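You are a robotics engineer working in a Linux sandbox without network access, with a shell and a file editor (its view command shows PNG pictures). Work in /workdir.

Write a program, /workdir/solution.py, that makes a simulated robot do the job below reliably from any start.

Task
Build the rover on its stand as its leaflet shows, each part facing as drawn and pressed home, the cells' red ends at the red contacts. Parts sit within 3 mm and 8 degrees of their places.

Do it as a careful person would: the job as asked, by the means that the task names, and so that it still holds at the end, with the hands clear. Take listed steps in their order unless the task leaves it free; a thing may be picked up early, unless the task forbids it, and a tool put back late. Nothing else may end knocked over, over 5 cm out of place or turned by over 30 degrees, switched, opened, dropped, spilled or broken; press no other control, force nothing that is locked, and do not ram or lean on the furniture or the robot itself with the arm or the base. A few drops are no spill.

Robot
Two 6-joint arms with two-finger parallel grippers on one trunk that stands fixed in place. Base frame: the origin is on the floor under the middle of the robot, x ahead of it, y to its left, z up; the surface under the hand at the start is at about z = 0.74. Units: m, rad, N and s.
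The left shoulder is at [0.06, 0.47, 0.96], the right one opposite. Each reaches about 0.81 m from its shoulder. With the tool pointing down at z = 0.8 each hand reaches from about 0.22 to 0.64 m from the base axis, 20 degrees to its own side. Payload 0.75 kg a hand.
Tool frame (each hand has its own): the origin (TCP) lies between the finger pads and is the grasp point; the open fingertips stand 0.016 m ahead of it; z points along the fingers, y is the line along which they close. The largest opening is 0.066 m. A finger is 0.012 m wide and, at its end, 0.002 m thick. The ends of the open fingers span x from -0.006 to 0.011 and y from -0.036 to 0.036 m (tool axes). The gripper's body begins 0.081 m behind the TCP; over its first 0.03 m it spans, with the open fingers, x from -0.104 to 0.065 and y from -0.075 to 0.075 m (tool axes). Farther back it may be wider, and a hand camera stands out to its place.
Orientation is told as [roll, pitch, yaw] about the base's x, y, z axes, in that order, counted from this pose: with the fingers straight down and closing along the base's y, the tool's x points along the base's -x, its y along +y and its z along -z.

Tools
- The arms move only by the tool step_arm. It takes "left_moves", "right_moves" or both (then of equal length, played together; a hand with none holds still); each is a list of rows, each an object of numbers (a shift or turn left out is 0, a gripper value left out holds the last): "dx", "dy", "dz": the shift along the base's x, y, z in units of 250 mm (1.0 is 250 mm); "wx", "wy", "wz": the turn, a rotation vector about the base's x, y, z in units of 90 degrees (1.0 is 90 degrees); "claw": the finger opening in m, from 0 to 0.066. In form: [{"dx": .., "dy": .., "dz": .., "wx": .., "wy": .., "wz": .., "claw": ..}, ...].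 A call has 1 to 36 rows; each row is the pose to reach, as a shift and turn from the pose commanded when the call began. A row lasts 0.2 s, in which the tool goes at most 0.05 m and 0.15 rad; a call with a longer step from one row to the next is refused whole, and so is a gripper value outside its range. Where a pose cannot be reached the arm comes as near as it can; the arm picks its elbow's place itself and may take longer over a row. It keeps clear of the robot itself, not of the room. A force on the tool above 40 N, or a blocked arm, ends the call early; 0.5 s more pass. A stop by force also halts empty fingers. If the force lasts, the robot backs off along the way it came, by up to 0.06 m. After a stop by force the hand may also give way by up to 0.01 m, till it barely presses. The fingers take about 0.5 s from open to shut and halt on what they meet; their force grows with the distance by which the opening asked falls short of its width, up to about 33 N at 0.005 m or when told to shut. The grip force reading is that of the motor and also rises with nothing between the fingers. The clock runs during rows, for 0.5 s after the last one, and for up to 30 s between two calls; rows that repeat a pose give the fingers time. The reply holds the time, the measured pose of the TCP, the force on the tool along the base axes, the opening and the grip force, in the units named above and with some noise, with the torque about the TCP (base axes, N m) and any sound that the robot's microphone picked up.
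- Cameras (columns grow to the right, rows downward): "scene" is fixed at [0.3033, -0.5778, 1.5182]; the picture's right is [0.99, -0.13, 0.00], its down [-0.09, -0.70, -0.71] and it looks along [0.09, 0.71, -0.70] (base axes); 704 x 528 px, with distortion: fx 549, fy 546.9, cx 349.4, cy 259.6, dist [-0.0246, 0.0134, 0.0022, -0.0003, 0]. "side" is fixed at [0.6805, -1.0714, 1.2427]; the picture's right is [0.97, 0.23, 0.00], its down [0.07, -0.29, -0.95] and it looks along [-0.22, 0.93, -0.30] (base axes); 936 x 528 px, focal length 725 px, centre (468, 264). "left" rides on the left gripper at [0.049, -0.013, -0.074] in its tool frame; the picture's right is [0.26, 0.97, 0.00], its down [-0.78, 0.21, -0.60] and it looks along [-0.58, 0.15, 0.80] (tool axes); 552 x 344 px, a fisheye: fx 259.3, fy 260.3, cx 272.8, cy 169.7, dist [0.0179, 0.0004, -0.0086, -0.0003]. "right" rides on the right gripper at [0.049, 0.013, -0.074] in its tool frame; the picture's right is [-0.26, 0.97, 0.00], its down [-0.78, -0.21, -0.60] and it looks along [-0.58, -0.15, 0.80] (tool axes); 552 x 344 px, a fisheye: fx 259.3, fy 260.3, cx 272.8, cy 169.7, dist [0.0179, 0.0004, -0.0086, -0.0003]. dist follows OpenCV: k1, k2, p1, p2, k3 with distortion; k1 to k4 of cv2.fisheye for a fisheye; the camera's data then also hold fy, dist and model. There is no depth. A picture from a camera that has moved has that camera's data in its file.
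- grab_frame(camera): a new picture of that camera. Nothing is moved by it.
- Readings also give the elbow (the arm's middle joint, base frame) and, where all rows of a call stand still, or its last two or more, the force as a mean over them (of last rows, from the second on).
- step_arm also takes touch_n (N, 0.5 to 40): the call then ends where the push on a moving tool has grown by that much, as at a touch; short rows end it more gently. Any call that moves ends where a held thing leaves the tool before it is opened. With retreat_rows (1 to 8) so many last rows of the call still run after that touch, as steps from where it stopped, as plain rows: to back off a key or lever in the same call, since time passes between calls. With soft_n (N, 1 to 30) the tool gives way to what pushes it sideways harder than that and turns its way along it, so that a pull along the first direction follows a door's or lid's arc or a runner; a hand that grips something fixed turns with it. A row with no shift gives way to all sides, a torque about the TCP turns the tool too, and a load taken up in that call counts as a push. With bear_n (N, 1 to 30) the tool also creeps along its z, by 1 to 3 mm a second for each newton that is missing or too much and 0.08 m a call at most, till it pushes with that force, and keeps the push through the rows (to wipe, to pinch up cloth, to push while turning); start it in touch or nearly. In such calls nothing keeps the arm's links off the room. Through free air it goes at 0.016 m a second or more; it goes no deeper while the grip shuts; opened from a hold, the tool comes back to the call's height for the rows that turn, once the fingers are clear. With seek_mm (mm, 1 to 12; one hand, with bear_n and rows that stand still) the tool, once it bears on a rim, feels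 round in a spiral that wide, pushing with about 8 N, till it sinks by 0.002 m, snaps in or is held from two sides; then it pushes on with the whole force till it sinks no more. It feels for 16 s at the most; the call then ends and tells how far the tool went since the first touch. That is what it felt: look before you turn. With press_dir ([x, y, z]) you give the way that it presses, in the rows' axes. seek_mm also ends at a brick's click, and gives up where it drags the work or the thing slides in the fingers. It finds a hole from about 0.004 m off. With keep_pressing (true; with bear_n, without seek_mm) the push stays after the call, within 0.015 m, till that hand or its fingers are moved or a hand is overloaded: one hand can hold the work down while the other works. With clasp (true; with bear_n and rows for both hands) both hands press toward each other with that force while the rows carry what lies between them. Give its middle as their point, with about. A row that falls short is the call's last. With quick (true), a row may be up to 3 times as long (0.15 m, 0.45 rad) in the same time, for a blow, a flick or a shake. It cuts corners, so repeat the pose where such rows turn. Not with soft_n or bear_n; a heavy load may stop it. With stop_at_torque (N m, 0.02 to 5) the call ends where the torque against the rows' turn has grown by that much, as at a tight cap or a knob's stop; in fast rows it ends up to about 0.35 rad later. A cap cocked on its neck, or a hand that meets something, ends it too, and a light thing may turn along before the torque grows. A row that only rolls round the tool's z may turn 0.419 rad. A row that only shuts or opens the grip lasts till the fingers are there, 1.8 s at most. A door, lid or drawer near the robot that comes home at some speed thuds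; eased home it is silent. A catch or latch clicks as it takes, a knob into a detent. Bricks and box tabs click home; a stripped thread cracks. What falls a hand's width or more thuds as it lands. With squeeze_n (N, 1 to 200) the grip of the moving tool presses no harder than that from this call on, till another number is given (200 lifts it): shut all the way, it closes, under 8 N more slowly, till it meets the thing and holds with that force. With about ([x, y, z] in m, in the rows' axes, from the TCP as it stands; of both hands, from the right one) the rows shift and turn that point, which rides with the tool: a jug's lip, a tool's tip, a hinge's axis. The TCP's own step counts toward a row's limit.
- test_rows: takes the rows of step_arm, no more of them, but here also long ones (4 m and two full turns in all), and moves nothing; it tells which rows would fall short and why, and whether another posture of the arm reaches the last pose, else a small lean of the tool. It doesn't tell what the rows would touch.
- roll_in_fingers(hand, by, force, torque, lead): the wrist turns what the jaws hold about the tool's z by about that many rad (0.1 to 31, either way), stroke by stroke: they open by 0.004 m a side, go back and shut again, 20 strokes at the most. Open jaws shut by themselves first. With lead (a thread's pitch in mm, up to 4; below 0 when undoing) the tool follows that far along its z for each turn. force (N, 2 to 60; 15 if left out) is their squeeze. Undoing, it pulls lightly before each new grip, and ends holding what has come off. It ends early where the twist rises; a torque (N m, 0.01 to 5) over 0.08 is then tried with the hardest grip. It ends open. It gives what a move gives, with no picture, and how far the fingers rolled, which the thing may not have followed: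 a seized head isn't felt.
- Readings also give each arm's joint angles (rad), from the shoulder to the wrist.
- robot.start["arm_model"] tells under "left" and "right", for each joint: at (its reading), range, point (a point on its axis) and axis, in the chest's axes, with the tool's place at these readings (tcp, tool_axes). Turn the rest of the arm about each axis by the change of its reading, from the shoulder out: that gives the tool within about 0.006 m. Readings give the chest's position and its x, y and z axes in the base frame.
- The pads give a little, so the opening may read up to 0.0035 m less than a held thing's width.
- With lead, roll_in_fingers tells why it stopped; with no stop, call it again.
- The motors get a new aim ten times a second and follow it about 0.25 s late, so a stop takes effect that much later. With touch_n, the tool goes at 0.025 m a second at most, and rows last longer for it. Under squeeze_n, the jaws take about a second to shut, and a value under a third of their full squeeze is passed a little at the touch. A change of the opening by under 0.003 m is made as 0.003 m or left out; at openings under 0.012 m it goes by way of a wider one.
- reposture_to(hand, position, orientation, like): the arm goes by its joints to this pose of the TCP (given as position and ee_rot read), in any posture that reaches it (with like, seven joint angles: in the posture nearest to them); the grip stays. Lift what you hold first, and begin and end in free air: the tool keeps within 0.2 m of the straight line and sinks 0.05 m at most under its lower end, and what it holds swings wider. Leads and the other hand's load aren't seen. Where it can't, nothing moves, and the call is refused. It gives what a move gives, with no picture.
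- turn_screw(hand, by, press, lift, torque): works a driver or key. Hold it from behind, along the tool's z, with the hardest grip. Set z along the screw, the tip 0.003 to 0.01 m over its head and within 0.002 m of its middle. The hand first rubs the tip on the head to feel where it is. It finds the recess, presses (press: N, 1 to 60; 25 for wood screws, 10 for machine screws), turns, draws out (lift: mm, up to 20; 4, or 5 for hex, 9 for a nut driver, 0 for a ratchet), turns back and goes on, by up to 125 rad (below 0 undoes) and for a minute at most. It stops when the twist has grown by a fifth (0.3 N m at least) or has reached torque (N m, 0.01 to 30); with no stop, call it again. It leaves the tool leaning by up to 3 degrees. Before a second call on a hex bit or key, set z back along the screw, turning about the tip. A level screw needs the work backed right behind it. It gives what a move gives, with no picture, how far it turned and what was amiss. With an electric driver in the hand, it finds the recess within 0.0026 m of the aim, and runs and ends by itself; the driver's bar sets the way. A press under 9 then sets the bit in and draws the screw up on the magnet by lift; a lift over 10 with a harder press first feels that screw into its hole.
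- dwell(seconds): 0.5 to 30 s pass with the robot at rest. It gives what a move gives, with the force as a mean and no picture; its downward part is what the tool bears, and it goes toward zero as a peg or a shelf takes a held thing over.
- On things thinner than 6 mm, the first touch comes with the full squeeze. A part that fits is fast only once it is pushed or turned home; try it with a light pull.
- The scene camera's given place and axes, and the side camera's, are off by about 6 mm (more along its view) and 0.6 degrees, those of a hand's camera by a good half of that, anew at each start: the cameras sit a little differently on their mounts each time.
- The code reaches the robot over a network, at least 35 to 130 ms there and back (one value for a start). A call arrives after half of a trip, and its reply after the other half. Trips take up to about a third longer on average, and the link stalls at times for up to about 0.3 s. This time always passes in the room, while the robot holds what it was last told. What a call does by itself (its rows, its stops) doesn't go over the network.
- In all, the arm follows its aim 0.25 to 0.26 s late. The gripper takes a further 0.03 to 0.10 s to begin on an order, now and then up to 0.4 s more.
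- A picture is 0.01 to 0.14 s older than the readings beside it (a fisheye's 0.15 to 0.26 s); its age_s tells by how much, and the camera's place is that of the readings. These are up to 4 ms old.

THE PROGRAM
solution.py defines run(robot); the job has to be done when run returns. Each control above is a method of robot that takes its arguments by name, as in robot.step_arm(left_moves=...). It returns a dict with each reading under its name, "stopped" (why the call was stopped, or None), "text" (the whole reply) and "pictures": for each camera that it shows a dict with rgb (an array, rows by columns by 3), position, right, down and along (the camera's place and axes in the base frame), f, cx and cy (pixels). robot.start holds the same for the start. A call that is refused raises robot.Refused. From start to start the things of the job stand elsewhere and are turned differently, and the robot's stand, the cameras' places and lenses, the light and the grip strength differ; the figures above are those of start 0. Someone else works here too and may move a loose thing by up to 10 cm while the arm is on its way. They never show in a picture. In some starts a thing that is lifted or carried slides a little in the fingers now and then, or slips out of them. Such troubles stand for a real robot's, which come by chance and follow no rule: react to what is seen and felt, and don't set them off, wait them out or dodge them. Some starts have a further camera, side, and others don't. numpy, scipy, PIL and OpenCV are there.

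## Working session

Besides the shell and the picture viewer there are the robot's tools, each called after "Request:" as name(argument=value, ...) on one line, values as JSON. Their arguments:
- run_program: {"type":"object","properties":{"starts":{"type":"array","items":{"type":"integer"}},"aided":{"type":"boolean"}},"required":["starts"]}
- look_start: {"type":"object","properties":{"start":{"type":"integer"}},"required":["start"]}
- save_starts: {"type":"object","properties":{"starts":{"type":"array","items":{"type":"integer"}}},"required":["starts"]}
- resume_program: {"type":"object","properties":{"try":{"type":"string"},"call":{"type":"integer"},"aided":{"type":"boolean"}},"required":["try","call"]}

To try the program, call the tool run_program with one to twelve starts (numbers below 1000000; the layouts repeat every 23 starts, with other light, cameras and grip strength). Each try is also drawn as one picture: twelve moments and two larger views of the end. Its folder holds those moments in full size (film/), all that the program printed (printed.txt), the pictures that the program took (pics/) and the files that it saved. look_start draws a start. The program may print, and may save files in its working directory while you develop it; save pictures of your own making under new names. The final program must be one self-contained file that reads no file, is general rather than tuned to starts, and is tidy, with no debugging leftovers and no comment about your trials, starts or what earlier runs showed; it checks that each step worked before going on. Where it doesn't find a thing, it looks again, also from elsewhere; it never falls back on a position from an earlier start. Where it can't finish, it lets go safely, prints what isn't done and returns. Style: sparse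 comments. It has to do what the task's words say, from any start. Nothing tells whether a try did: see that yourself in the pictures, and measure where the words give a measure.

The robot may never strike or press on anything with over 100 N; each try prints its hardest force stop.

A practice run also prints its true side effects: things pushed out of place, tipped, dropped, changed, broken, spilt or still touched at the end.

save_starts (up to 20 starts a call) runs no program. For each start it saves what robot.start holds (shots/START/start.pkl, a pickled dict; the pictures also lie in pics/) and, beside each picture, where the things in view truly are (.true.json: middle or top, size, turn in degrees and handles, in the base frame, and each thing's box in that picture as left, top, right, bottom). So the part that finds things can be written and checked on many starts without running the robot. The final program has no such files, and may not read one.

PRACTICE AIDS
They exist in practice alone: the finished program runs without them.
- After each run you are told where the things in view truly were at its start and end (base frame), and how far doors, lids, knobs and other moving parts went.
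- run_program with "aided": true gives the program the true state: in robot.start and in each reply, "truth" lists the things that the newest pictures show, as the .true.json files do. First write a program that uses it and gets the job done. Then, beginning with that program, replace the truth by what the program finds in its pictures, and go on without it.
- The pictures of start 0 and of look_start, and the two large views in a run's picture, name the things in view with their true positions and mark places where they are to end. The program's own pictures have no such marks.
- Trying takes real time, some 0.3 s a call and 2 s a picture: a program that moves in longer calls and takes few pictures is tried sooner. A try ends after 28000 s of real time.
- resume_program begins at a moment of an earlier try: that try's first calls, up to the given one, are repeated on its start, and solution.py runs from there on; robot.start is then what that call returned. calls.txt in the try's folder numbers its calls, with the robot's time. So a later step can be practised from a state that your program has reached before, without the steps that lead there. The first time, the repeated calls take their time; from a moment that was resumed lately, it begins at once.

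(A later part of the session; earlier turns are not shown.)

```bash
cd /workdir && cat src/h_search.py; cat t_dev.py; cat build.py; cat tmp/dry.py
```

```text
# ---------------------------------------------------------------- finding parts

LOOKOUTS = [(-90, 110), (-90, 300), (150, 320), (170, 120), (-90, -130), (-70, -340), (190, -340), (190, -130)]
MAT, TABLE = np.array([(-216, -452), (312, 433)]), np.array([(-216, -560), (400, 433)])
FAINTEST = 0.25


class Missing(Trouble):
    """A part isn't where it was thought to be."""

    def __init__(self, part, why):
        super().__init__(f"the {part.name} {why}")
        self.part = part


def visibility(picture, points):
    pixels = picture.project(points)
    return np.mean(picture.inside(pixels) & (sample(picture.backdrop[0], pixels) > np.linalg.norm(points - picture.T[:3, 3], axis=1) - 12))


class Chart:
    """Gathers the hints of several pictures on a grid between two corners of the bench."""

    def __init__(self, pictures, easel, corners):
        z, x, y = np.meshgrid((5, 15, 30, 66, 92), *(np.arange(low, high, 4.0) for low, high in zip(*corners)), indexing="ij")
        self.pictures, self.points, self.size, self.rays = pictures, np.c_[x.ravel(), y.ravel(), z.ravel()], z.shape, []
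        index = np.flatnonzero((np.abs(self.points[:, :2]) < (125, 60)).all(1) | (self.points[:, 2] < 50))
        index = index[clearance(easel, self.points[index, None] * (1, 1, 0), np.zeros(1), 5) > 4]
        self.weight = np.full(len(self.points), 0.4)
        for picture in pictures:
            pixels, reach = picture.project(self.points[index]), np.linalg.norm(self.points[index] - picture.T[:3, 3], axis=1)
            shown = picture.inside(pixels) & (sample(picture.backdrop[0], pixels) > reach - 15) & (picture.focal[0] / reach > 0.45)
            self.rays.append((index[shown], pixels[shown], np.minimum(picture.focal[0] / reach[shown], 1)))
            self.weight[index[shown]] += self.rays[-1][2]

    def spots(self, kind, taken, count):
        """Places where the pictures agree on a kind's colours, or on unexplained edges; best first."""
        value, points = np.zeros(len(self.points)), self.points
        for picture, (index, pixels, weight) in zip(self.pictures, self.rays):
            hint = picture.hint(kind.keys)
            for shape, T in taken:
                corners = picture.project(apply(T, shape.vertices))
                if picture.inside(corners).any() and np.ptp(corners, axis=0).max() < 400:
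                    outline = cv2.convexHull(corners.round().astype(np.int32))
                    cv2.polylines(cv2.fillConvexPoly(hint, outline, 0), [outline], True, 0, 7)
            value[index] += weight * np.sqrt(sample(hint, pixels))
        value = (value / self.weight) ** 2 * (1 - points[:, 2] / 400)
        value = np.ravel([cv2.GaussianBlur(layer, (0, 0), kind.shape.radius / 16 + 0.3) for layer in value.reshape(self.size)])
        found, top = [], value.max()
        while len(found) < count and value.max() > max(0.15 * top, 0.003):
            found.append(points[value.argmax()])
            value[np.linalg.norm(points[:, :2] - found[-1][:2], axis=1) < kind.shape.radius + 8] = 0
        return found


class Finder(Bench):
    """Finds the parts and keeps track of them."""

    def refreshed(self, picture, *but):
        return picture.posed(picture.T, self.bodies(*but) + picture.hands)

    def witnesses(self, pictures, spot, part):
        """The pictures that show a spot best, with all else that is known drawn in."""
        points = spot + sphere_points(30) * (1, 1, 0.2) * part.shape.radius
        worth = [visibility(p, points) ** 2 * p.focal[0] / np.linalg.norm(spot - p.T[:3, 3]) for p in pictures]
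        return [self.refreshed(pictures[k], part) for k in np.argsort(worth)[:-5:-1] if worth[k] > 0.25 * max(worth)]

    def identify(self, part, chart):
        """Searches a chart's pictures for a part; gives the support for the place found."""
        kind, pictures, best = part.kind, chart.pictures, 0.12
        taken = [(other.shape, other.T) for other in self.parts if other.T is not None and not other.holder] + part.dismissed
        for T in RACKED.get(part.name, ()):
            spot = apply(T, part.shape.middle)
            views = self.witnesses(pictures, spot, part)
            if views and all(apart(T, other)[0] > 15 for _, other in taken) and kind.scorer(views, spot, 10)(T[None], 3)[0] > FAINTEST:
                part.T = T
                return 1.0
        for spot in chart.spots(kind, taken, 6):
            views = self.witnesses(pictures, spot, part)
            if views:
                Ts, scores = kind.guesses(kind.scorer(views, spot, 35), spot, 4 + part.shape.radius / 4)
                if scores[0] > best:
                    part.T, best = Ts[0], scores[0]
                dbg("identify", part.name, spot, scores[:2], len(views))
            if best > 0.8:
                break
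        return best

    def confirm(self, part, chart, support):
        """Takes a close look where a part was seen only faintly, and at the next likeliest places if it isn't there."""
        for _ in range(3):
            if part.T is None or support > 0.55:
                return
            try:
                return self.examine(part)
            except Missing:
                part.T = None
                support = self.identify(part, chart)
        part.T = part.T if support > 0.55 else None

    def lost(self):
        return sorted((part for part in self.parts if part.T is None and not part.holder), key=lambda part: list(KINDS).index(part.name))

    def observer(self, spot, distance, **wishes):
        """Brings the hand that has the better view of a spot there."""
        costs = [self.viewpoints(arm, spot, distance, **wishes)[1][0] + 1.5 * self.parked(arm) + 100 * bool(arm.load) for arm in self.arms]
        arm = self.arms[np.argmin(costs)]
        self.park(self.other(arm))
        self.go_to_view(arm, spot, distance, **wishes)
        return arm

    def survey(self, near=None, pictures=()):
        """Looks for the parts whose place isn't known: round a spot first, then all over the bench."""
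        rounds = [(LOOKOUTS, 75, MAT), (np.array(LOOKOUTS[::-1]) * 1.1 + (15, 0), 55, TABLE)]
        if near is not None:
            near = np.clip(near[:2], *MAT)
            rounds.insert(0, (near + np.outer((-1, 1), (0, 40)), 65, np.clip(near + np.outer((-1, 1), (180, 180)), *TABLE)))
        margin, self.margin = self.margin, 45
        for spots, elevation, corners in rounds:
            pictures = list(pictures)
            for spot in spots:
                try:
                    arm = self.observer(np.r_[spot, 10], 290, elevation=elevation, unlike=[p.T[:3, 3] for p in pictures[-1:]])
                    pictures.append(self.look(arm))
                except Trouble:
                    continue
            for arm in self.arms:
                self.park(arm)
            chart = Chart(pictures + [self.overview()], self.easel, corners)
            for part, support in [(part, self.identify(part, chart)) for part in self.lost()]:
                self.confirm(part, chart, support)
            if not self.lost():
                break
        self.margin = margin

    def search(self, parts):
        """Looks everywhere for one of these parts, also where they were ruled out."""
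        for part in parts:
            part.dismissed = []
        self.survey()
        if all(part.T is None for part in parts):
            raise Trouble(f"no {parts[0].name} is in sight")

    def examine(self, part):
        """Looks at a loose part from close by and fixes its pose."""
        spot, views, scores = part.middle, [], [0]
        for elevation in (70, 45, 50):
            try:
                arm = self.observer(spot, 120 + part.shape.radius, elevation=elevation, unlike=[p.T[:3, 3] for p in views], but=[part])
            except Trouble:
                continue
            views.append(self.look(arm, part))
            if elevation < 70:
                Ts, scores = part.kind.guesses(part.kind.scorer(views, spot, 20), spot, 6, [part.T])
                rival = [s for T, s in zip(Ts, scores) if part.kind.gap(Ts[0], T)[1] > 25 * DEG]
                dbg("examine", part.name, scores[:3], rival[:1], part.kind.gap(part.T, Ts[0]))
                if scores[0] > 0.5 and max(rival, default=0) < 0.9 * scores[0]:
                    break
        if scores[0] < (0.4 if part.kind.keys else 0.28):
            part.dismissed = part.dismissed[-2:] + [(part.shape, part.T)]
            raise Missing(part, "isn't where it was seen")
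        part.T = fit_edges(part.shape, Ts[0], [(p, p.bodies) for p in views], belief(4, 6), (6, 4, 2), gap=2, slack=0.8)[0]
        self.walls[0] = NEXT_STATION, pose(min(part.middle[1] + 450, 0) * EY)

    def sunk(self, part):
        """How far a part seems to lie below or above what it stands on, where that is an error of sight."""
        feet = apply(part.T, part.kind.corners)
        feet = feet[feet[:, 2] < feet[:, 2].min() + 1]
        gaps = np.array([cast(self.bodies(part), foot + 4.5 * EZ, -EZ[None])[0][0] - 4.5 for foot in feet])
        gaps = gaps[gaps < 2.5]
        return np.median(gaps) if len(gaps) else min(feet[0, 2], 0)

    @staticmethod
    def match(part, T, pictures, shift, turn, R=np.eye(3)):
        """A part's pose in some pictures, near T by these errors along the axes R, and the support for it."""
        shape, middle = part.shape, apply(T, part.shape.middle)
        prior, M = belief(shift, turn, R), lever(middle - T[:3, 3])
        clues = [Clues(picture, middle, shape.radius + 3 * np.max(shift)) for picture in pictures]
        support = supporter(shape, clues, 1.0 if part.kind.keys else 2.0)

        def score(Ts, spread):
            steps = np.c_[Ts[:, :3, :3] @ shape.middle + Ts[:, :3, 3] - middle, Rotation.from_matrix(Ts[:, :3, :3] @ T[:3, :3].T).as_rotvec()]
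            return support(Ts, spread) - 0.01 * ((steps @ prior) * steps).sum(1)

        scale = np.array([1, 0.7, 0.5, 0.3, 0.2])
        Ts, scores = anneal(score, np.array([T] * 3), shape.middle, scale * np.max(shift), scale * np.max(turn), 50)
        found, _, outlines = fit_edges(shape, Ts[0], [(p, p.bodies) for p in pictures], M.T @ prior @ M, (5, 3, 2), T, 2, 0.3)
        dbg_match(part, T, found, pictures, outlines, scores[0])
        return found, scores[0]
import pickle, time, re, traceback, os
np.set_printoptions(precision=1, suppress=True, linewidth=250)
DEV = dict(b=None, lines=[], pics=[], matches=[], calls=[], shots=[], truth={}, failed=[])
def ang(step): return np.array(step) * [1, 1, 1, 57.3, 57.3, 57.3]
def extra(r):
    return " | ".join(l for l in r["text"].split("\n") if not re.match(r"(t|left_[a-z_ ]+|right_[a-z_ ]+|chest [a-z]+|.* joints allow a turn.*|stops so far):", l))[:300]
def dbg(*a):
    b = DEV["b"]
    line = "%4.0f c%d p%d " % (b.link.reply["t"], len(DEV["calls"]), len(DEV["pics"]) - 1) + " ".join(str(x) for x in a)
    open("dbg.txt", "a").write(line + "\n")
def dbg_match(part, T, found, pictures, outlines, score):
    ims = []
    for picture, outline in zip(pictures, outlines):
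        X = apply(found, part.shape.middle); c = picture.project(X)[0]; r = 1.25 * part.shape.radius * picture.focal[0] / length(X - picture.T[:3, 3]) + 12; k = 260 / (2 * r)
        M = np.array([[k, 0, 130 - k * c[0]], [0, k, 130 - k * c[1]]]); im = cv2.warpAffine((255 * (picture.rgb / 255.) ** .65).astype(np.uint8), M, (260, 260), flags=cv2.INTER_CUBIC)
        for uv, a in list(zip(outline.pixels @ M[:, :2].T + M[:, 2], outline.weights)): cv2.circle(im, tuple((uv * 16).astype(int)), 10, (0, 255, 0) if a > .4 else (255, 0, 255), -1, cv2.LINE_AA, 4)
        text = "p%d %s %.2f w%.2f" % (len(DEV["pics"]) - 1, part.name, score, outline.weights.mean() if len(outline.weights) else 0)
        cv2.putText(im, text, (3, 14), 0, .42, (0, 0, 0), 3); cv2.putText(im, text, (3, 14), 0, .42, (255, 255, 0), 1); ims.append(im)
    os.makedirs("m", exist_ok=True); cv2.imwrite("m/%03d_%03d.jpg" % (len(DEV["pics"]) - 1, len(DEV["matches"])), np.hstack(ims)[..., ::-1])
    DEV["matches"].append(dict(pic=len(DEV["pics"]) - 1, name=part.name, prior=T, found=found, score=score, cam=[p.T for p in pictures], grey=[p.grey for p in pictures], w=[o.weights.mean() if len(o.weights) else 0 for o in outlines]))
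def dbg_after(b, arm, part, seat, like):
    pictures = [p for p in (b.look(hand, part) for hand in b.arms) if p.sighted]
    if pictures:
        seen, score = b.match(part, part.T, pictures, 2, 3); goal = b.place(seat, pose())
        dbg("after", part.name, bool(part.seat), len(pictures), "%.2f" % score, apply(seen, part.kind.tip) - apply(goal, part.kind.tip), "%.1f" % (part.kind.gap(seen, goal)[1] / DEG), "w", np.array(DEV["matches"][-1]["w"]) * 10)
class TimeUp(Exception): pass
_fill = Builder.fill
def _go_on(self, seat):
    try: _fill(self, seat)
    except Trouble as trouble:
        dbg("GAVE UP", seat.name, trouble); DEV["failed"].append(seat.name); self.finish()
        spare = [p for p in self.parts if p.name == seat.name and not p.seat]
        part = min(spare, key=lambda p: -1 if p.holder else np.inf if p.T is None else length(p.middle - seat.T[:3, 3])); part.seat = "abandoned"
        if part.holder: part.holder.grip(66); part.holder.load = part.holder = None; part.T = None
        if part.T is None: part.T = pose((0, 0, -500))
        if seat.name == "computer": raise
Builder.fill = _go_on
def dbg_step(arm, left, aside, turn, way):
    b = DEV["b"]
    open("steps.txt", "a").write("%4.0f c%d %s left %.1f aside %s turn %s push %.1f F %s lag %s\n" % (b.link.reply["t"], len(DEV["calls"]), arm.name, left, aside, turn * 57.3, arm.push(way), arm.force, arm.lag * 1e3))
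def dbg_sight(arm, b, T, outline, doubt):
    open("sight.txt", "a").write("%4.0f p%d %s doubt %.1f jolted %d step %s n %.0f w %.2f\n" % (b.link.reply["t"], len(DEV["pics"]) - 1, arm.name, doubt, b.jolted, ang(between(b.rover, T)), outline.weights.sum(), outline.weights.mean() if len(outline.weights) else 0))
class Spy:
    def __init__(s, robot): s.r, s.start, s.Refused = robot, robot.start, robot.Refused
    def step_arm(s, **k):
        r = s.r.step_arm(**k); DEV["calls"].append((k, {a: v for a, v in r.items() if a not in ("pictures", "truth")})); DEV["shots"].append([a.aim for a in DEV["b"].arms])
        if r["t"] > 2700: raise TimeUp()
        if r["stopped"] or re.search("heard|reach|crack|clear|short", extra(r)): dbg("  ~", r["stopped"], extra(r))
        return r
    def grab_frame(s, camera):
        r = s.r.grab_frame(camera=camera); b = DEV["b"]; DEV["calls"].append((camera, None)); d = r["pictures"][camera]
        DEV["pics"].append(dict(cam=camera, data={k: v for k, v in d.items() if k != "rgb"}, jpg=cv2.imencode(".png", d["rgb"])[1], truth=r.get("truth"), q=[a.q for a in b.arms], gap=[a.gap for a in b.arms], tool=[a.tool for a in b.arms],
                                mount=[a.mount for a in b.arms], scene=b.scene_camera, rover=b.rover, easel=[T for _, T in b.easel], parts=[(p.name, p.T, p.holder and p.holder.name, p.grip, bool(p.seat)) for p in b.parts]))
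        return r
_run, _init = run, Bench.__init__
def _spy_init(self, robot, parts):
    DEV["b"] = self; _init(self, robot, parts)
Bench.__init__ = _spy_init
def run(robot):
    t0 = time.process_time()
    try: _run(Spy(robot))
    except Exception: print(traceback.format_exc()[-900:])
    b = DEV["b"]
    print("t %.0f cpu %.0f pics %d calls %d seated %d" % (b.link.reply["t"], time.process_time() - t0, len(DEV["pics"]), len(DEV["calls"]), sum(isinstance(p.seat, Seat) for p in b.parts)), DEV["failed"])
    pickle.dump(dict(aims=DEV["shots"], pics=DEV["pics"], matches=DEV["matches"], calls=DEV["calls"], arms=[dict(mount=a.mount, shoulder=a.chain.shoulder, heading=a.chain.heading, sightings=a.calibration.sightings) for a in b.arms]), open("log.pkl", "wb"))
import sys,glob
def source(): return ''.join(open(f).read() for f in sorted(glob.glob('/workdir/src/*.py')))
if __name__=='__main__':
    s=source()
    for f in sys.argv[1:]: s+='\n\n'+open(f).read()
    open('/workdir/solution.py','w').write(s); compile(s,'solution.py','exec'); print(len(s.split('\n')),'lines')
exec(open('/workdir/V.py').read())
np.set_printoptions(precision=1)
QUIET=("lies",'  feel','  press','  eased','grip','watch','closed','peck','slid','after','steady')
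B=None
def dbg(*a):
    if not str(a[0]).startswith(QUIET): print('%4.0f'%(B.link.reply['t'] if B else 0),*a)
def dbg_after(*a): pass
class Kin:
    """Rows are followed exactly; the world is an oracle."""
    def __init__(s,b): s.b=b; s.cmd={a.name:a.motors.forward(a.aim) for a in b.arms}; s.r=dict(b.link.reply); s.r['t']=0; s.snap=False; s.want=None
    def step_arm(s,**k):
        r=s.r=dict(s.r); r['stopped']=None; r['text']='heard: snap'*s.snap; s.snap=False
        for a in s.b.arms:
            h=a.name
            if h+'_moves' in k:
                rows=k[h+'_moves']; assert len(rows)<=36; T0=P=s.cmd[h]; r['t']+=.6+.2*len(rows)
                for w in rows:
                    T=nudged(T0,row_step(w)); d=apart(P,T); assert d[0]<50 and d[1]<.15,d; P=T
                s.cmd[h]=T; qa=a.motors.solve(T)[0]; q=a.q; goal=qa+a.sag(qa+a.sag(qa)); pl=.8*a.play(goal); q=np.clip(q,goal-pl,goal+pl); T=a.motors.forward(q)
                if (qa>JOINT_RANGE[:,1]).any() or (qa<JOINT_RANGE[:,0]).any(): print('LIMIT',h,qa)
                r[h+'_position']=T[:3,3]/1000; r[h+'_ee_rot']=Rotation.from_matrix(T[:3,:3]@TOOL_DOWN).as_euler('xyz'); r[h+"_ft_force"]=r[h+"_torque"]=np.zeros(3)
                if 'claw' in rows[-1]: r[h+'_finger_gap']=rows[-1]['claw'] or (s.want or 0)/1000
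        return r
class Seen: sighted=True
class Dry(Builder):
    def look(s,arm,*but): s.jolted=False; return Seen
    def examine(s,part): pass
    @staticmethod
    def match(part,T,*a): return T,1.0
    def close_on(s,arm,part,seen,G,width,skew=(0,0)):
        s.link.robot.want=width-.8; g=Builder.close_on(arm,part,seen,G,width,skew); s.link.robot.want=None; return g
    def press(s,arm,*a): s.link.robot.snap=True; arm.grip(None)
def bench_at(run,i=18):
    L,b=bench_from(run,i,Dry)
    for a in b.arms: b.link.reply[a.name+"_ft_force"]=b.link.reply[a.name+"_torque"]=np.zeros(3); a.tare()
    b.link.robot=Kin(b); b.link.reply=b.link.robot.r; return b
if __name__=='__main__':
    B=bench_at(sys.argv[1],int(sys.argv[2]) if len(sys.argv)>2 else 18); t=time.time()
    for seat in SEATS:
        if not any(p.seat is seat for p in B.parts):
            try: B.fill(seat)
            except Trouble as e: print('GAVE UP',e); B.finish()
    print('cpu',time.time()-t,'t',B.link.reply['t'])
```

```bash
cd /workdir && cat src/c_models.py; cat tmp/q7.py tmp/q13.py; cat V.py
```

```text
# ---------------------------------------------------------------- shapes
# The world's origin is on the mat under the middle of the chassis. A part's origin is the
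# middle of the end that goes in first, and its axes are the world's once it is in place.

def both(*values):
    return itertools.product(*[(-v, v) for v in values])


def chassis():
    deck = 54.6
    solids = [box("blue", (0, 0), (110.0, 41.37), (51.80, deck), corner=2.0),
              box("black", (-55.55, 0), (9.00, 7.55), (deck, 68.45), 1.70),
              box("black", (-81.40, 0), (3.80, 7.50), (deck, 69.40), 1.40),
              box("black", (-104.25, 0), (5.30, 17.65), (deck, 63.05), 2.45),
              box("black", (63.60, -28.80), (3.55, 9.80), (deck, 63.41), 2.30),
              rod("black", (86.60, 0), [(10.65, deck), (10.65, 77.50)], 7.30)]
    for side in (-1, 1):
        solids.append(rod("black", (-58.55, side * 30.75), [(6.80, deck), (6.80, 63.40)], 4.60))
        for x in (-30.70, 44.90):
            solids += [rod("white", (x, side * 21.90), [(2.90, deck), (2.90, 81.50)]),
                       rod("white", (x, side * 21.90), [(1.44, 81.50), (1.44, 85.40), (0.5, 87.40)])]
        for x in (-38.75, 52.90):
            solids.append(box("yellow", (x, side * 29.0), (17.60, 10.60), (30.00, 51.80)))
        for x in (-44.50, 59.00):
            solids += [rod("white", (x, 40.70), [(4.80, side * 39.6), (4.80, side * 46.70)], axis="y"),
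                       rod("white", (x, 40.70), [(2.60, side * 46.70), (2.60, side * 57.90), (1.2, side * 60.60)], axis="y")]
    for x in (-9.80, 24.00):
        solids += [box("black", (x, 0), (12.35, 36.60), (deck, 56.50)),
                   box("black", (x, 34.80), (5.95, 1.90), (56.50, 72.30)),
                   box("red", (x, -34.80), (5.95, 1.90), (56.50, 72.30)),
                   box("red", (x, -24.80), (6.00, 7.00), (56.50, 56.8))]
        solids += [box("black", (x + a, b), (1.30, 2.91), (56.50, 66.30)) for a, b in both(11.00, 19.85)]
    return solids


def fixtures():
    plates = [((7.3, 0), (88, 41.2)), ((-97.5, 159.5), (42, 42)), ((92.1, 239.3), (32, 95)), ((102.1, -224.2), (25, 110)),
              ((-2.7, -224.2), (18, 100)), ((-102.6, -214.2), (13, 35)), ((-67.5, 274.6), (30, 19.5))]
    pockets = [((102.1, -224.2), (9.3, 7.8), 16.7), ((102.1, -296.2), (4.3, 8.1), 15.7), ((-2.7, -156.2), (5.9, 16), 12.8),
               ((-2.7, -216.2), (4.1, 10.4), 11.7), ((-102.6, -214.2), (5.9, 18.3), 12.8)]
    pockets += [((x, 159.8), (12.5, 35.8), 10) for x in (-115.7, -75.7)]
    pockets += [((92.2, 171 + 46 * k), (26.5, 13.4), 14) for k in range(4)]
    solids = [box("white", at, half, (0, 4)) for at, half in plates]
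    solids += [box("white", at, half, (4, top), 2.9) for at, half, top in pockets]
    solids += [rod("white", (-2.7, y), [(7.0, 4), (7.0, 12.9)], 3.8) for y in (-258.1, -298.1)]
    solids += [box("white", (-67.5, y), (30, 4), (4, 10)) for y in (259.1, 289.5)]
    return solids + [rod("white", (102.1, -146.2), [(9.8, 4), (9.8, 16.8)], 6.3), box("white", (7.3, 0), (73, 14), (4, 51))]


def bench():
    return [box("mat", (112.5, 0), (304.5, 393.5), (-1.0, 0), corner=20.0),
            box("slate", (112.5, -846), (304.5, 393.5), (-1.0, 0), corner=20.0),
            box("wood", (150, -400), (367, 833), (-30, -1.0))]


def next_station():
    return [box("blind", (150, -730), (367, 230), (0, 120)), box("blind", (360, -750), (160, 220), (120, 280))]


def back_wall():
    return [box("paper", (540, 0), (10, 1500), (-700, 900))]


def leaflet():
    return [box("paper", (0, 0), (1.5, 213.5), (0, 299.0))]


def leaflet_foot():
    return [box("paper", (95.5, 0), (95.5, 213.5), (0, 2.0))]


def cell():
    return [rod("red", (0, 9.0), [(9.0, -32.5), (9.0, -20.00)], axis="y"),
            rod("lime", (0, 9.0), [(9.0, -20.00), (9.0, 32.5)], axis="y")]


def lamp():
    return [rod("silver", (0, 0), [(3.5, 0), (3.5, 8.0)]),
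            rod("orange", (0, 0), [(7.0, 8.0), (7.0, 19.0), (5.6, 22.8), (0.5, 24.0)])]


def fuse():
    return [box("silver", (0, 0), (0.8, 7.3), (0, 7.0)),
            box("pink", (0, 0), (2.5, 9.5), (7.0, 20.0))]


def computer():
    solids = [box("green", (0, 0), (44.0, 28.0), (0, 1.6), corner=2.5),
              box("black", (6.0, 0), (12.2, 12.2), (1.6, 6.2), 1.8),
              box("black", (6.0, 0), (7.5, 7.5), (1.6, 2.4)),
              box("black", (-27.0, 0), (4.6, 14.7), (1.6, 9.6), 1.8)]
    solids += [box("silver", (35.5, y), (8.4, 7.2), (1.6, 16.6)) for y in (-8.0, 8.0)]
    return solids + [rod("silver", at, [(3.2, 1.6), (3.2, 1.7)], 1.6) for at in both(38.0, 22.0)]


def motor_board():
    solids = [box("black", (0, 0), (2.2, 12.5), (0, 7.5)),
              box("red", (0, 0), (12.0, 20.0), (7.5, 9.1)),
              box("black", (6.0, 0), (3.5, 5.5), (9.1, 9.9))]
    for side in (-1, 1):
        solids += [box("blue", (-7.0, side * 10.0), (4.3, 9.0), (9.1, 18.7)),
                   rod("silver", (7.0, side * 14.0), [(3.4, 9.1), (3.4, 19.0)])]
    return solids


def heat_sink():
    pins = (-8.7, -2.9, 2.9, 8.7)
    return [box("copper", (0, 0), (10.0, 10.0), (0, 5.0))] + [
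        box("copper", (x, y), (1.3, 1.3), (5.0, 16.0)) for x in pins for y in pins]


def scanner():
    return [rod("black", (0, 0), [(6.0, 0), (6.0, 12.0)]),
            rod("white", (0, 0), [(21.0, 12.0), (21.0, 21.8)]),
            rod("black", (0, 0), [(19.3, 21.8), (19.3, 28.8)]),
            rod("white", (0, 0), [(21.0, 28.8), (21.0, 33.8), (19.1, 36.0)])]


def bumper():
    return [box("black", (0, 0), (2.6, 15.0), (0, 8.0)),
            box("red", (0, 0), (6.0, 50.0), (8.0, 20.0), corner=3.0)]


def mast():
    return [box("grey", (0, 0), (6.0, 4.5), (0, 12.0)),
            box("grey", (0, 0), (8.0, 6.6), (12.0, 74.60)),
            box("grey", (-2.00, 0), (11.00, 17.0), (74.60, 102.0)),
            rod("black", (0, 88.0), [(7.0, -18.0), (7.0, -12.0)], axis="x")]


def range_sensor():
    return [box("black", (0, 0), (1.2, 5.0), (0, 11.0)),
            box("teal", (0, 0), (1.2, 22.5), (11.0, 32.0))] + [
        rod("silver", (y, 21.8), [(8.0, -13.6), (8.0, -1.2)], axis="x") for y in (-13.0, 13.0)]


def wheel():
    return [rod("black", (0, 0), [(26.2, -9.7), (27.7, -8.0), (27.7, 8.0), (26.2, 9.7)], 21.1, axis="y"),
            rod("yellow", (0, 0), [(21.1, -8.9), (21.1, 8.9)], 5.9, axis="y"),
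            rod("yellow", (0, 0), [(5.9, -10.0), (5.9, 10.0)], 3.9, axis="y")]


def fingers(gap, colour):
    blade = [(x, y, 16) for x in (-3.05, 6.7) for y in (-0.05, 2.15)] + [(17.7, 6.2, -36), (17.7, 25, -36), (-19, 25, -36)]
    blade += [(-28.5, 7.3, -57), (-28.5, 27.1, -57), (18.2, 7.3, -57), (18.2, 27.1, -57)]
    boss = loft([(circle(9.6), y) for y in (7.5, 26.6)], (16.8, -49.2), "y")
    root = loft([(rectangle(19.1, 9.5), z) for z in (-81, -57)], (-0.9, 17.5), "z")
    return [(colour, (np.array(points) + (0, gap / 2, 0)) * (1, side, 1), None, 0, "z")
            for side in (1, -1) for points in (blade, boss, root)]


def palm():
    return [box("blind", (0, 0), (22, 75), (-120, -81)), box("blind", (-32, 0), (72, 34), (-135, -82)),
            rod("blind", (0, 0), [(40, -200), (40, -135)])]


@functools.cache
def hand_spheres(side):
    """Centres, radii and, for the fingers, the side to which they open; far from the tips they leave more room."""
    rows = []
    for h in (1.2, 3.5, 6.5, 10.3, 15, 21, 28.5, 38, 50, 65, 83):
        k = min(h, 58)
        r = 1.0 + 0.16 * k
        for x in np.linspace(-3.05 - 0.35 * k + r, 6.7 + 0.21 * k - r, 4 if h < 5 else 3):
            rows += [(x, s * (0.12 * k + r), 16 - h, r + 0.05 * h, s) for s in (-1, 1)]
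    rows += [(17, s * 17, -49, 15, s) for s in (-1, 1)]
    rows += [(0, y, -99, 27, 0) for y in (-56, -28, 0, 28, 56)]
    rows += [(0, 0, -130, 44, 0), (0, 0, -165, 44, 0), (0, 0, -200, 50, 0), (-45, 0, -112, 27, 0),
             (-80, -8, -104, 34, 0), (-80, 8, -104, 34, 0), (52, 13 * side, -86, 23, 0), (35, 13 * side, -110, 23, 0)]
    rows = np.array(rows)
    return rows[:, :3], rows[:, 3], rows[:, 4]


def hand_at(Ts, gap, side=0):
    """Spheres that fill a hand at each tool pose."""
    centres, radii, opening = hand_spheres(side)
    local = centres + (np.minimum(gap, 66.0)[..., None] * opening / 2)[..., None] * EY
    return local @ np.swapaxes(Ts[..., :3, :3], -1, -2) + Ts[..., None, :3, 3], radii
exec(open('/workdir/tmp/dry.py').read().split("if __name__")[0])
CASES=[('016_start1',270,'lamp'),('016_start2',284,'motor board'),('016_start2',280,'motor board'),('016_start2',341,'range sensor'),('016_start3',150,'mast'),('016_start9',40,'fuse'),('016_start9',242,'range sensor'),('016_start12',39,'fuse'),('016_start12',146,'range sensor'),('016_start17',48,'fuse'),('016_start22',167,'heat sink')]
def case(run,i,name):
    b=bench_at(run,i+1); part=min([p for p in b.parts if p.name==name and not p.seat and p.T is not None],key=lambda p:-p.middle[0]); part.T=shifted(part.T,-b.sunk(part)*EZ)
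    seat=next(s for s in SEATS if s.name==name); return b,part,seat
if __name__=='__main__':
  ims=[]
  for run,i,name in CASES:
    b,part,seat=case(run,i,name); plan=Plan(b,part,seat); G=part.kind.grasps; ev=np.arange(len(G.Ts))
    L=Log(run); p=L.pic(i,[name]); ims.append(around(p,part.shape,part.T,300,pad=max(1.5,75/part.shape.radius),text=run[9:]+' '+name))
    def count(skews):
        return [sum(np.isfinite(plan.picking(a,part.T,ev,s)).sum() for s in skews) for a in b.arms]
    sk=sum(SKEWS,[]); out=[count(sk)]; full=b.obstacles
    b.obstacles=lambda *but:[(CHASSIS,b.rover)]+STATION[1:]; out.append(count(sk))
    b.obstacles=lambda *but:STATION[2:]; out.append(count(sk)); out.append(count(sk[:1]))
    print(run,name,part.middle,[int(length((part.middle-a.chain.shoulder)[:2])) for a in b.arms],'down',-part.T[2,:3],'all/bare/free/free0',np.array(out).tolist(),'offs',[np.round(a.calibration.offsets[1:3]*57.3,1).tolist() for a in b.arms])
  sheet(ims,4)
exec(open('/workdir/tmp/q7.py').read().rsplit("if __name__",1)[0])
import resource
CASES+=[('014_start13',100,'mast')]
for k in map(int,sys.argv[1:]):
    run,i,name=CASES[k]; b,part,seat=case(run,i,name); B=b; t=time.time()
    print('==',run,name,part.middle,int(b.remoteness(part.middle)),'picks',len(Seating(b,part,seat).picks()))
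    for s in {p.name:p for p in b.parts if p.name in STICKS and not p.seat and p is not part and p.T is not None}.values():
        s.T=shifted(s.T,-b.sunk(s)*EZ); t=time.time()
        try:
            R=Raking(b,s,part); P=R.picks(); v=[R.values[a].min() for a in b.arms]
            print('  ',s.name,len(R.goals),np.unique(np.array([w for _,w in R.goals]).round(),axis=0)[:,:2].tolist(),'values',np.array(v),'pick','%.1f'%P[0][0] if P else None,'%.0fs'%(time.time()-t))
        except Trouble as e: print('  ',s.name,e)
print(resource.getrusage(0).ru_maxrss/1000)
import pickle,json,time,sys,glob,os,re
for _f in sorted(glob.glob('/workdir/src/*.py')): exec(compile(open(_f).read(),_f,'exec'))
def dbg(*a): print(*a)
def dbg_match(*a): pass
dbg_step=dbg_sight=dbg_match
np.set_printoptions(precision=2,suppress=True,linewidth=170)
def start(s): return pickle.load(open(f'/workdir/shots/{s}/start.pkl','rb'))
def gam(rgb,g=.65): return (255*(rgb/255.)**g).astype(np.uint8)
def overlay(p,outlines,sc=3,box=None,g=.65):
    im=cv2.resize(gam(p.rgb,g),None,fx=sc,fy=sc,interpolation=cv2.INTER_CUBIC)
    for o in outlines:
        w=getattr(o,'weights',np.ones(len(o.pixels)))
        for (u,v),a in zip(o.pixels,w): cv2.circle(im,(int(((u+.5)*sc-.5)*16),int(((v+.5)*sc-.5)*16)),13,(0,255,0) if a>.4 else (255,0,255),-1,cv2.LINE_AA,4)
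    if box is not None: im=im[max(0,int(box[1]*sc)):int(box[3]*sc),max(0,int(box[0]*sc)):int(box[2]*sc)]
    return im
def around(p,shape,T,size=300,outl=None,pad=1.15,text='',draw=True):
    X=apply(T,shape.middle); c=p.project(X)[0]; r=pad*shape.radius*p.focal[0]/np.linalg.norm(X-p.T[:3,3])+4; k=size/(2*r)
    M=np.array([[k,0,size/2-k*c[0]],[0,k,size/2-k*c[1]]]); im=cv2.warpAffine(gam(p.rgb),M,(size,size),flags=cv2.INTER_CUBIC)
    if draw:
        o=outl or Outline(p,shape,T,[b for b in p.bodies if b[0] is not shape or apart(b[1],T)[0]>8],max(1.5,5/k)); w=getattr(o,'weights',np.ones(len(o.pixels)))
        for uv,a in zip(o.pixels@M[:,:2].T+M[:,2],w): cv2.circle(im,tuple((uv*16).astype(int)),13,(0,255,0) if a>.4 else (255,0,255),-1,cv2.LINE_AA,4)
    if text: cv2.putText(im,text,(3,14),0,.45,(0,0,0),3); cv2.putText(im,text,(3,14),0,.45,(255,255,0),1)
    return im
def sheet(ims,nc,out='/workdir/tmp/a.png'):
    H=max(i.shape[0] for i in ims); W=max(i.shape[1] for i in ims)
    ims=[np.pad(i,((0,H-i.shape[0]),(0,W-i.shape[1]),(0,0))) for i in ims]
    while len(ims)%nc: ims.append(ims[0]*0)
    cv2.imwrite(out,np.vstack([np.hstack(ims[i:i+nc]) for i in range(0,len(ims),nc)])[...,::-1])
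def truth0(s):
    T={}
    for f in glob.glob(f'/workdir/shots/{s%23}/pics/000_*.true.json'):
        for t in json.load(open(f))['things']: T[(t['name'],tuple(t['centre']))]=t
    return list(T.values())
def centre(s):
    w=min([t['centre'] for t in truth0(s) if t['name']=='rover wheel'],key=lambda c:c[1])
    return np.array([w[0]*1000-93,w[1]*1000-172,740])
def ang(step): return np.array(step)*[1,1,1,57.3,57.3,57.3]
class Replay:
    def __init__(s,run):
        D=s.D=pickle.load(open(f'/workdir/runs/{run}/log.pkl','rb')); s.dz=pose((0,0,-2.4*run.startswith('010'))); s.log=D['log']; s.n=int(run.split('start')[1]); s.c=centre(s.n); s.cal=[]
        for k,a in enumerate(D['arms']):
            c=Calibration(Chain(2*k-1,a['shoulder'],a['heading'])); S=a['sightings']; c.add(*S[0]); c.sightings=list(S[:-1]); c.add(*S[-1]); c.add(*c.sightings.pop()); s.cal.append(c)
        T=D['easel']; s.fixed=STATION+[(LEAFLET,T),(LEAFLET_FOOT,T@inv(LEAFLET_LEAN))]
        s.racked=[(CELL,pose((-115.7+40*k,159.8,4))) for k in range(2)]+[(WHEEL,pose((92.2,171+46*k,31))) for k in range(4)]
    def pic(s,i,extra=[]):
        e=s.log[i]; p=Picture(e['data']); tools=[s.dz@c.predict(q)[0] for c,q in zip(s.cal,e['q'])]
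        k={'left':0,'right':1}.get(e['cam']); T=s.dz@s.D['scene'] if k is None else tools[k]@s.D['arms'][k]['mount']
        p.hands=[(finger_shape(round(g) or -2),t) for g,t in zip(e['gap'],tools)]
        return p.posed(T,s.fixed+s.racked+extra+p.hands)
CELL,WHEEL=Shape(cell()),Shape(wheel())
NAMES={'rover computer':'computer','rover heat sink':'heat sink','motor board':'motor board','rover fuse':'fuse','rover lamp':'lamp','laser scanner':'scanner','camera mast':'mast','range sensor':'range sensor','rover bumper':'bumper','rover wheel':'wheel','rover cell':'cell'}
def groups(R):
    G={}
    for i,e in enumerate(R.log):
        if isinstance(e['tag'],tuple) and e['tag'][0] in NAMES: G.setdefault((NAMES[e['tag'][0]],tuple(e['tag'][1])),[]).append(i)
    return G
class FakeRobot:
    def __init__(s,n): s.start=start(n)
def offline(run, cls=None):
    """A bench with a replay's calibration and parts found from its pictures."""
    R=Replay(run); R.racked=[]
    b=(cls or Finder)(FakeRobot(R.n),[Part(x.name) for x in SEATS]); b.easel=R.fixed[3:]; b.margin=20
    for a,c,d in zip(b.arms,R.cal,R.D['arms']):
        a.chain=c.chain; a.calibration=c; a.mount=d['mount']
        T=a.motors.forward(a.home); b.link.reply[a.name+'_position']=T[:3,3]/1000; b.link.reply[a.name+'_ee_rot']=Rotation.from_matrix(T[:3,:3]@TOOL_DOWN).as_euler('xyz')
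    f=f'/workdir/tmp/found_{run}.pkl'
    if not os.path.exists(f):
        C=Chart([R.pic(i) for i in range(17)])
        for p in b.lost(): b.identify(p,C)
        pickle.dump([p.T for p in b.parts],open(f,'wb'))
    for p,T in zip(b.parts,pickle.load(open(f,'rb'))):
        p.T=T.copy()
        if p.name not in RACKED: p.T[2,3]-=min(p.kind.lowest(p.T),0) if p.kind.lowest(p.T)<0 else p.kind.lowest(p.T)*(p.kind.lowest(p.T)<3)
    return b
class Log:
    def __init__(s,run):
        D=s.D=pickle.load(open(f'/workdir/runs/{run}/log.pkl','rb')); s.n=int(run.split('start')[1]); s.c=centre(s.n); s.calls,s.pics,s.matches=D['calls'],D['pics'],D['matches']
    def pic(s,i,but=()):
        e=s.pics[i]; p=Picture(dict(e['data'],rgb=cv2.imdecode(e['jpg'],1))); k={'left':0,'right':1}.get(e['cam'])
        p.hands=[(finger_shape(round(g) or -2),t) for g,t in zip(e['gap'],e['tool'])]
        bodies=[(CHASSIS,e.get('rover',pose()))]+STATION[1:]+list(zip((LEAFLET,LEAFLET_FOOT),e['easel']))+p.hands
        for n,T,h,grip,seated in e['parts']:
            if n in but and not seated: continue
            if h: bodies.append((KINDS[n].shape,e['tool'][h=='right']@grip))
            elif T is not None: bodies.append((KINDS[n].shape,T))
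        return p.posed(e['scene'] if k is None else e['tool'][k]@e['mount'][k],bodies)
def motors(side): return Chain(side,(60,-470*side,960))
def reply_pose(r,h): return pose(np.array(r[h+'_position'])*1000,Rotation.from_euler('xyz',r[h+'_ee_rot']).as_matrix()@TOOL_DOWN)
ROW=np.array([250,250,250,np.pi/2,np.pi/2,np.pi/2])
def row_step(w): return np.array([w.get(a,0) for a in ('dx','dy','dz','wx','wy','wz')])*ROW
def bench_from(run, i, cls=None):
    """The bench as it was believed to be at picture i of a run."""
    L=Log(run); e=L.pics[i]
    b=(cls or Builder)(FakeRobot(L.n%23),[Part(x.name) for x in SEATS]); b.margin=20; b.easel=list(zip((LEAFLET,LEAFLET_FOOT),e['easel'])); b.rover=e['rover']; b.scene_camera=e['scene']
    for k,(a,d) in enumerate(zip(b.arms,L.D['arms'])):
        a.chain=Chain(2*k-1,d['shoulder'],d['heading']); c=a.calibration=Calibration(a.chain); S=d['sightings']; c.add(*S[0]); c.sightings=list(S[:-1]); c.add(*S[-1]); c.add(*c.sightings.pop()); a.mount=d['mount']
        T=a.motors.forward(e['q'][k]); b.link.reply[a.name+'_position']=T[:3,3]/1000; b.link.reply[a.name+'_ee_rot']=Rotation.from_matrix(T[:3,:3]@TOOL_DOWN).as_euler('xyz'); b.link.reply[a.name+'_finger_gap']=e['gap'][k]/1000
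        a.aim=a.q-a.sag(a.q)
    a=b.arms[0]; R=rot(-a.chain.heading*EZ); origin=pose(a.motors.shoulder-R@a.chain.shoulder,R)
    b.walls.append((Shape([box("blind", (PEDESTAL[0] - 300, 0), (300, 620), (600, PEDESTAL[1]))], 100), inv(origin)))
    for p,s,(n,T,h,grip,seated) in zip(b.parts,SEATS,e['parts']):
        p.T,p.grip,p.seat=T,grip,s if seated else None
        if h: p.holder=b.arms[h=='right']; p.holder.load=p; p.width=p.holder.gap+1; p.likeness=1
    return L,b
def survey_pictures(run):
    """The bench at the first identification and the pictures taken until then, posed by the final calibration."""
    n=int(re.search(r'p(\d+) identify',open(f'/workdir/runs/{run}/dbg.txt').read()).group(1)); L,b=bench_from(run,n); P=[]
    for i,e in enumerate(L.pics[:n+1]):
        p=Picture(dict(e['data'],rgb=cv2.imdecode(e['jpg'],1))); k={'left':0,'right':1}.get(e['cam']); tools=[a.calibration.predict(q)[0] for a,q in zip(b.arms,e['q'])]
        p.hands=[x for g,t in zip(e['gap'],tools) for x in ((finger_shape(round(g) or -2),t),(PALM,t))]
        P.append(p.posed(b.scene_camera if k is None else tools[k]@b.arms[k].mount,b.bodies()+p.hands))
    return L,b,P
def true_middles(L,name): return np.array([t['centre'] for t in truth0(L.n) if NAMES.get(t['name'])==name])*1000-L.c
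```

```bash
cd /workdir && ls runs | tail -30 | tr '\n' ' '; for r in runs/016_start* runs/017_start*; do echo "== $r"; grep -E "(pick|next|closed|!!|after|GAVE).* fuse" $r/dbg.txt | cut -c1-150 | head -9; done | head -120
```

```text
011_start0 011_start13 012_start13 013_start13 014_start0 014_start13 014_start20 014_start4 014_start6 014_start9 015_start20 016_start1 016_start10 016_start11 016_start12 016_start14 016_start17 016_start2 016_start22 016_start3 016_start5 016_start7 016_start9 017_start1 017_start11 017_start14 017_start17 017_start2 017_start22 017_start7 == runs/016_start1
 342 c193 p59 pick fuse left cost 10.9 (0, 0) 20.0 [-1.  0.  0.] [ 3.6 -0.  10. ] sunk 0.3 
 354 c202 p60 closed fuse [-0.4  0.1] gap 18.3 of 20.0 32.8
 356 c204 p61 next fuse left [('insert', inf), ('hand_over', 8.5)]
 382 c221 p63 closed fuse [0.3 1.6] gap 17.7 of 19.0 33.1
 390 c226 p64 next fuse right [('insert', 0.6)]
 438 c263 p76 after fuse False 2 1.20 [0.7 0.2 5. ] 2.0 w [3.9 6.8]
 491 c296 p82 pick fuse right cost 1.8 (0, 0) 5.0 [-0.  -0.7 -0.7] [ 0.  0. 17.] sunk 0.0 
 510 c307 p83 closed fuse [-0.4 -0.4] gap 4.0 of 5.0 32.3
 512 c309 p84 next fuse right [('insert', 0.9)]
== runs/016_start10
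== runs/016_start11
 210 c128 p40 !! the fuse isn't where it was seen
 228 c138 p45 !! the fuse can't be reached
 236 c142 p47 pick fuse right cost 18.6 (0, 0) 19.0 [-1.   0.   0.3] [3.5 0.  9.1] sunk 0.9 
 251 c153 p48 closed fuse [ 2.1 -0.3] gap 17.8 of 19.0 33.3
 253 c155 p49 next fuse right [('insert', inf), ('hand_over', 17.9), ('set_down', 16.0)]
 287 c171 p52 pick fuse left cost 12.5 (0, 0) 20.0 [-1.  0.  0.] [ 3.6 -4.  10. ] sunk 0.3 
 301 c183 p53 closed fuse [ 0.8 -0.5] gap 18.5 of 20.0 33.2
 303 c185 p54 next fuse left [('insert', inf), ('set_down', 16.0)]
 324 c199 p57 pick fuse left cost 10.9 (0, 0) 20.0 [ 1. -0.  0.] [-3.6  0.  10. ] sunk 0.7 
== runs/016_start12
 214 c132 p39 !! the fuse can't be reached
 228 c137 p41 pick fuse left cost 21.8 (24, 0) 19.0 [ 1. -0.  0.] [-3.6  0.  17. ] sunk 0.7 
 245 c150 p42 closed fuse [-2.2 -1.1] gap 21.6 of 19.0 33.1
 247 c152 p43 next fuse left [('insert', inf), ('set_down', 16.1)]
 279 c174 p46 pick fuse right cost 11.2 (0, 0) 20.0 [-1.  0.  0.] [ 3.6 -0.  10. ] sunk 0.7 
 302 c193 p47 closed fuse [ 0.6 -0.8] gap 18.3 of 20.0 33.2
 304 c195 p48 next fuse right [('insert', inf), ('hand_over', 8.6)]
 331 c209 p50 closed fuse [-0.5  0.3] gap 17.9 of 19.0 32.8
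 339 c214 p51 next fuse left [('insert', 0.5)]
== runs/016_start14
 292 c161 p53 !! the fuse can't be reached
 299 c165 p55 !! the fuse can't be reached
 310 c169 p57 !! the fuse can't be reached
 320 c173 p59 pick fuse right cost 19.9 (0, 0) 19.0 [-0.7  0.   0.7] [ 2.5 -0.   7.5] sunk 1.1 
 339 c186 p60 closed fuse [-3.6 -0.5] gap 17.9 of 19.0 29.2
 341 c188 p61 next fuse right [('insert', inf), ('hand_over', 17.6), ('set_down', 15.8)]
 379 c204 p64 pick fuse left cost 10.4 (0, 0) 20.0 [-1.  0.  0.] [ 3.6 -0.  10. ] sunk 0.7 
 393 c214 p65 closed fuse [ 0.5 -0.3] gap 18.2 of 20.0 29.3
 395 c216 p66 next fuse left [('insert', inf), ('hand_over', 8.5)]
== runs/016_start17
 258 c160 p48 !! the fuse can't be reached
 268 c164 p50 pick fuse left cost 12.3 (0, 0) 19.0 [-1.   0.   0.3] [3.5 0.  9.1] sunk 0.2 
 292 c181 p51 closed fuse [ 3.  -0.3] gap 18.0 of 19.0 33.0
 293 c183 p52 next fuse left [('insert', inf), ('set_down', 16.1)]
 337 c203 p55 pick fuse right cost 11.0 (0, 0) 20.0 [-1.  0.  0.] [ 3.6 -0.  10. ] sunk 0.4 
 349 c213 p56 closed fuse [0.3 0.1] gap 18.2 of 20.0 33.1
 351 c215 p57 next fuse right [('insert', inf), ('hand_over', 9.1)]
 374 c228 p59 closed fuse [-0.2 -0.1] gap 18.0 of 19.0 32.4
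 382 c233 p60 next fuse left [('insert', 0.9)]
== runs/016_start2
 329 c182 p61 !! the fuse isn't where it was seen
 346 c192 p66 pick fuse left cost 12.3 (0, 0) 20.0 [-1.  0.  0.] [ 3.6 -0.  10. ] sunk 0.1 
 361 c203 p67 closed fuse [ 0.8 -0.2] gap 18.2 of 20.0 32.6
 363 c205 p68 next fuse left [('insert', inf), ('hand_over', 10.1)]
 391 c219 p70 closed fuse [-0.5  0.1] gap 17.9 of 19.0 32.4
 399 c224 p71 next fuse right [('insert', 1.3)]
 516 c304 p92 !! the fuse doesn't go in
 516 c305 p93 next fuse right [('insert', 3.9)]
 618 c374 p108 !! the fuse doesn't go in
== runs/016_start22
 225 c137 p39 pick fuse right cost 17.9 (0, 0) 19.0 [-1.  0.  0.] [ 3.6  0.  13.5] sunk 2.1 
 240 c147 p40 closed fuse [-0.1  1. ] gap 17.9 of 19.0 32.6
 242 c149 p41 next fuse right [('insert', inf), ('hand_over', 17.8), ('set_down', 17.3)]
 274 c166 p44 pick fuse left cost 10.9 (0, 0) 20.0 [-1.  0.  0.] [ 3.6 -0.  10. ] sunk 0.7 
 289 c179 p45 closed fuse [ 1.7 -0.5] gap 18.2 of 20.0 32.8
 291 c181 p46 next fuse left [('insert', inf), ('hand_over', 9.0)]
 314 c194 p48 closed fuse [ 0.1 -0.3] gap 17.9 of 19.0 32.8
 323 c199 p49 next fuse right [('insert', 0.6)]
 422 c267 p66 !! the fuse doesn't go in
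== runs/016_start3
 208 c128 p39 pick fuse right cost 17.9 (0, 0) 19.0 [-1.  0.  0.] [ 3.6  0.  13.5] sunk -0.3 
 226 c140 p40 closed fuse [ 0.3 -0.2] gap 18.0 of 19.0 29.9
 227 c142 p41 next fuse right [('insert', inf), ('hand_over', 17.6), ('set_down', 17.0)]
 259 c158 p44 pick fuse left cost 11.0 (0, 0) 20.0 [-1.  0.  0.] [ 3.6 -0.  10. ] sunk 0.6 
 271 c167 p45 closed fuse [-0.2 -0.1] gap 18.4 of 20.0 30.4
 273 c169 p46 next fuse left [('insert', inf), ('hand_over', 8.5)]
 295 c183 p48 closed fuse [-0.6 -0.5] gap 18.0 of 19.0 29.7
 303 c188 p49 next fuse right [('insert', 0.6)]
 344 c220 p57 after fuse True 2 0.95 [ 0.5  0.3 -0.7] 0.5 w [6.6 5.7]
== runs/016_start5
 207 c130 p39 !! the fuse can't be reached
 214 c134 p41 pick fuse right cost 11.7 (0, 0) 20.0 [ 1. -0.  0.] [-3.6  0.  10. ] sunk 0.4 
 234 c146 p42 closed fuse [ 1.5 -1.4] gap 18.5 of 20.0 32.6
 236 c148 p43 next fuse right [('insert', inf), ('hand_over', 9.2)]
 266 c164 p45 closed fuse [-0.8  0.1] gap 17.8 of 19.0 33.2
 273 c169 p46 next fuse left [('insert', 1.1)]
 303 c193 p52 after fuse True 2 0.61 [-0.2  1.  -0.8] 2.0 w [5.3 5. ]
== runs/016_start7
 311 c184 p49 pick fuse right cost 17.9 (0, 0) 19.0 [-1.  0.  0.] [ 3.6 -0.  13.5] sunk -0.1 
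 327 c194 p50 closed fuse [-1.   0.4] gap 17.9 of 19.0 33.0
 329 c196 p51 next fuse right [('insert', inf), ('hand_over', 17.8), ('set_down', 17.1)]
 350 c210 p54 pick fuse right cost 17.9 (0, 0) 19.0 [ 1. -0.  0.] [-3.6  0.  13.5] sunk -0.1 
 363 c219 p55 closed fuse [-0.4 -0.3] gap 17.9 of 19.0 32.9
 365 c221 p56 next fuse right [('insert', inf), ('hand_over', 17.8), ('set_down', 17.0)]
 391 c235 p59 pick fuse left cost 11.7 (0, 0) 20.0 [-1.  0.  0.] [ 3.6 -0.  10. ] sunk -0.2 
 408 c247 p60 closed fuse [-0.1 -0.1] gap 18.4 of 20.0 32.9
 410 c249 p61 next fuse left [('insert', inf), ('hand_over', 8.6)]
== runs/016_start9
 237 c149 p40 !! the fuse can't be reached
 249 c154 p42 !! the fuse can't be reached
 261 c159 p44 !! the fuse can't be reached
 272 c164 p46 !! the fuse can't be reached
 284 c169 p48 pick fuse right cost 31.2 (24, 0) 20.0 [-0.7 -0.7  0. ] [ 2.5  2.5 10. ] sunk 0.7 
 298 c181 p49 closed fuse [-4.3 -0.3] gap 18.4 of 20.0 32.7
 300 c183 p50 next fuse right [('insert', inf), ('set_down', 15.4)]
 348 c211 p53 pick fuse left cost 10.1 (0, 0) 20.0 [-1.  0.  0.] [ 2.4 -0.  10. ] sunk -0.1 
 360 c221 p54 closed fuse [-0.7 -1.3] gap 18.4 of 20.0 32.8
== runs/017_start1
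 118 c49 p21 pick fuse left cost 17.7 (0, 0) 19.0 [-1.  0.  0.] [ 3.6 -0.  13.5] sunk 0.5 
 135 c59 p22 closed fuse [-1.1 -0.2] gap 17.7 of 19.0 32.9
 137 c61 p23 next fuse left [('experiment', inf), ('set_down', 16.1)]
 178 c95 p26 pick fuse left cost 10.9 (0, 0) 20.0 [-1.  0.  0.] [ 3.6 -0.  10. ] sunk 0.4 
 191 c105 p27 closed fuse [-0.  0.] gap 18.3 of 20.0 33.0
 193 c107 p28 next fuse left [('experiment', inf), ('hand_over', 8.6)]
 214 c120 p30 closed fuse [0.3 0.3] gap 17.7 of 19.0 32.9
 222 c125 p31 next fuse right [('experiment', 0.6)]
== runs/017_start11
  98 c45 p19 pick fuse right cost 17.8 (0, 0) 19.0 [-1.   0.   0.3] [ 2.3 -0.  12.9] sunk 0.6 
```

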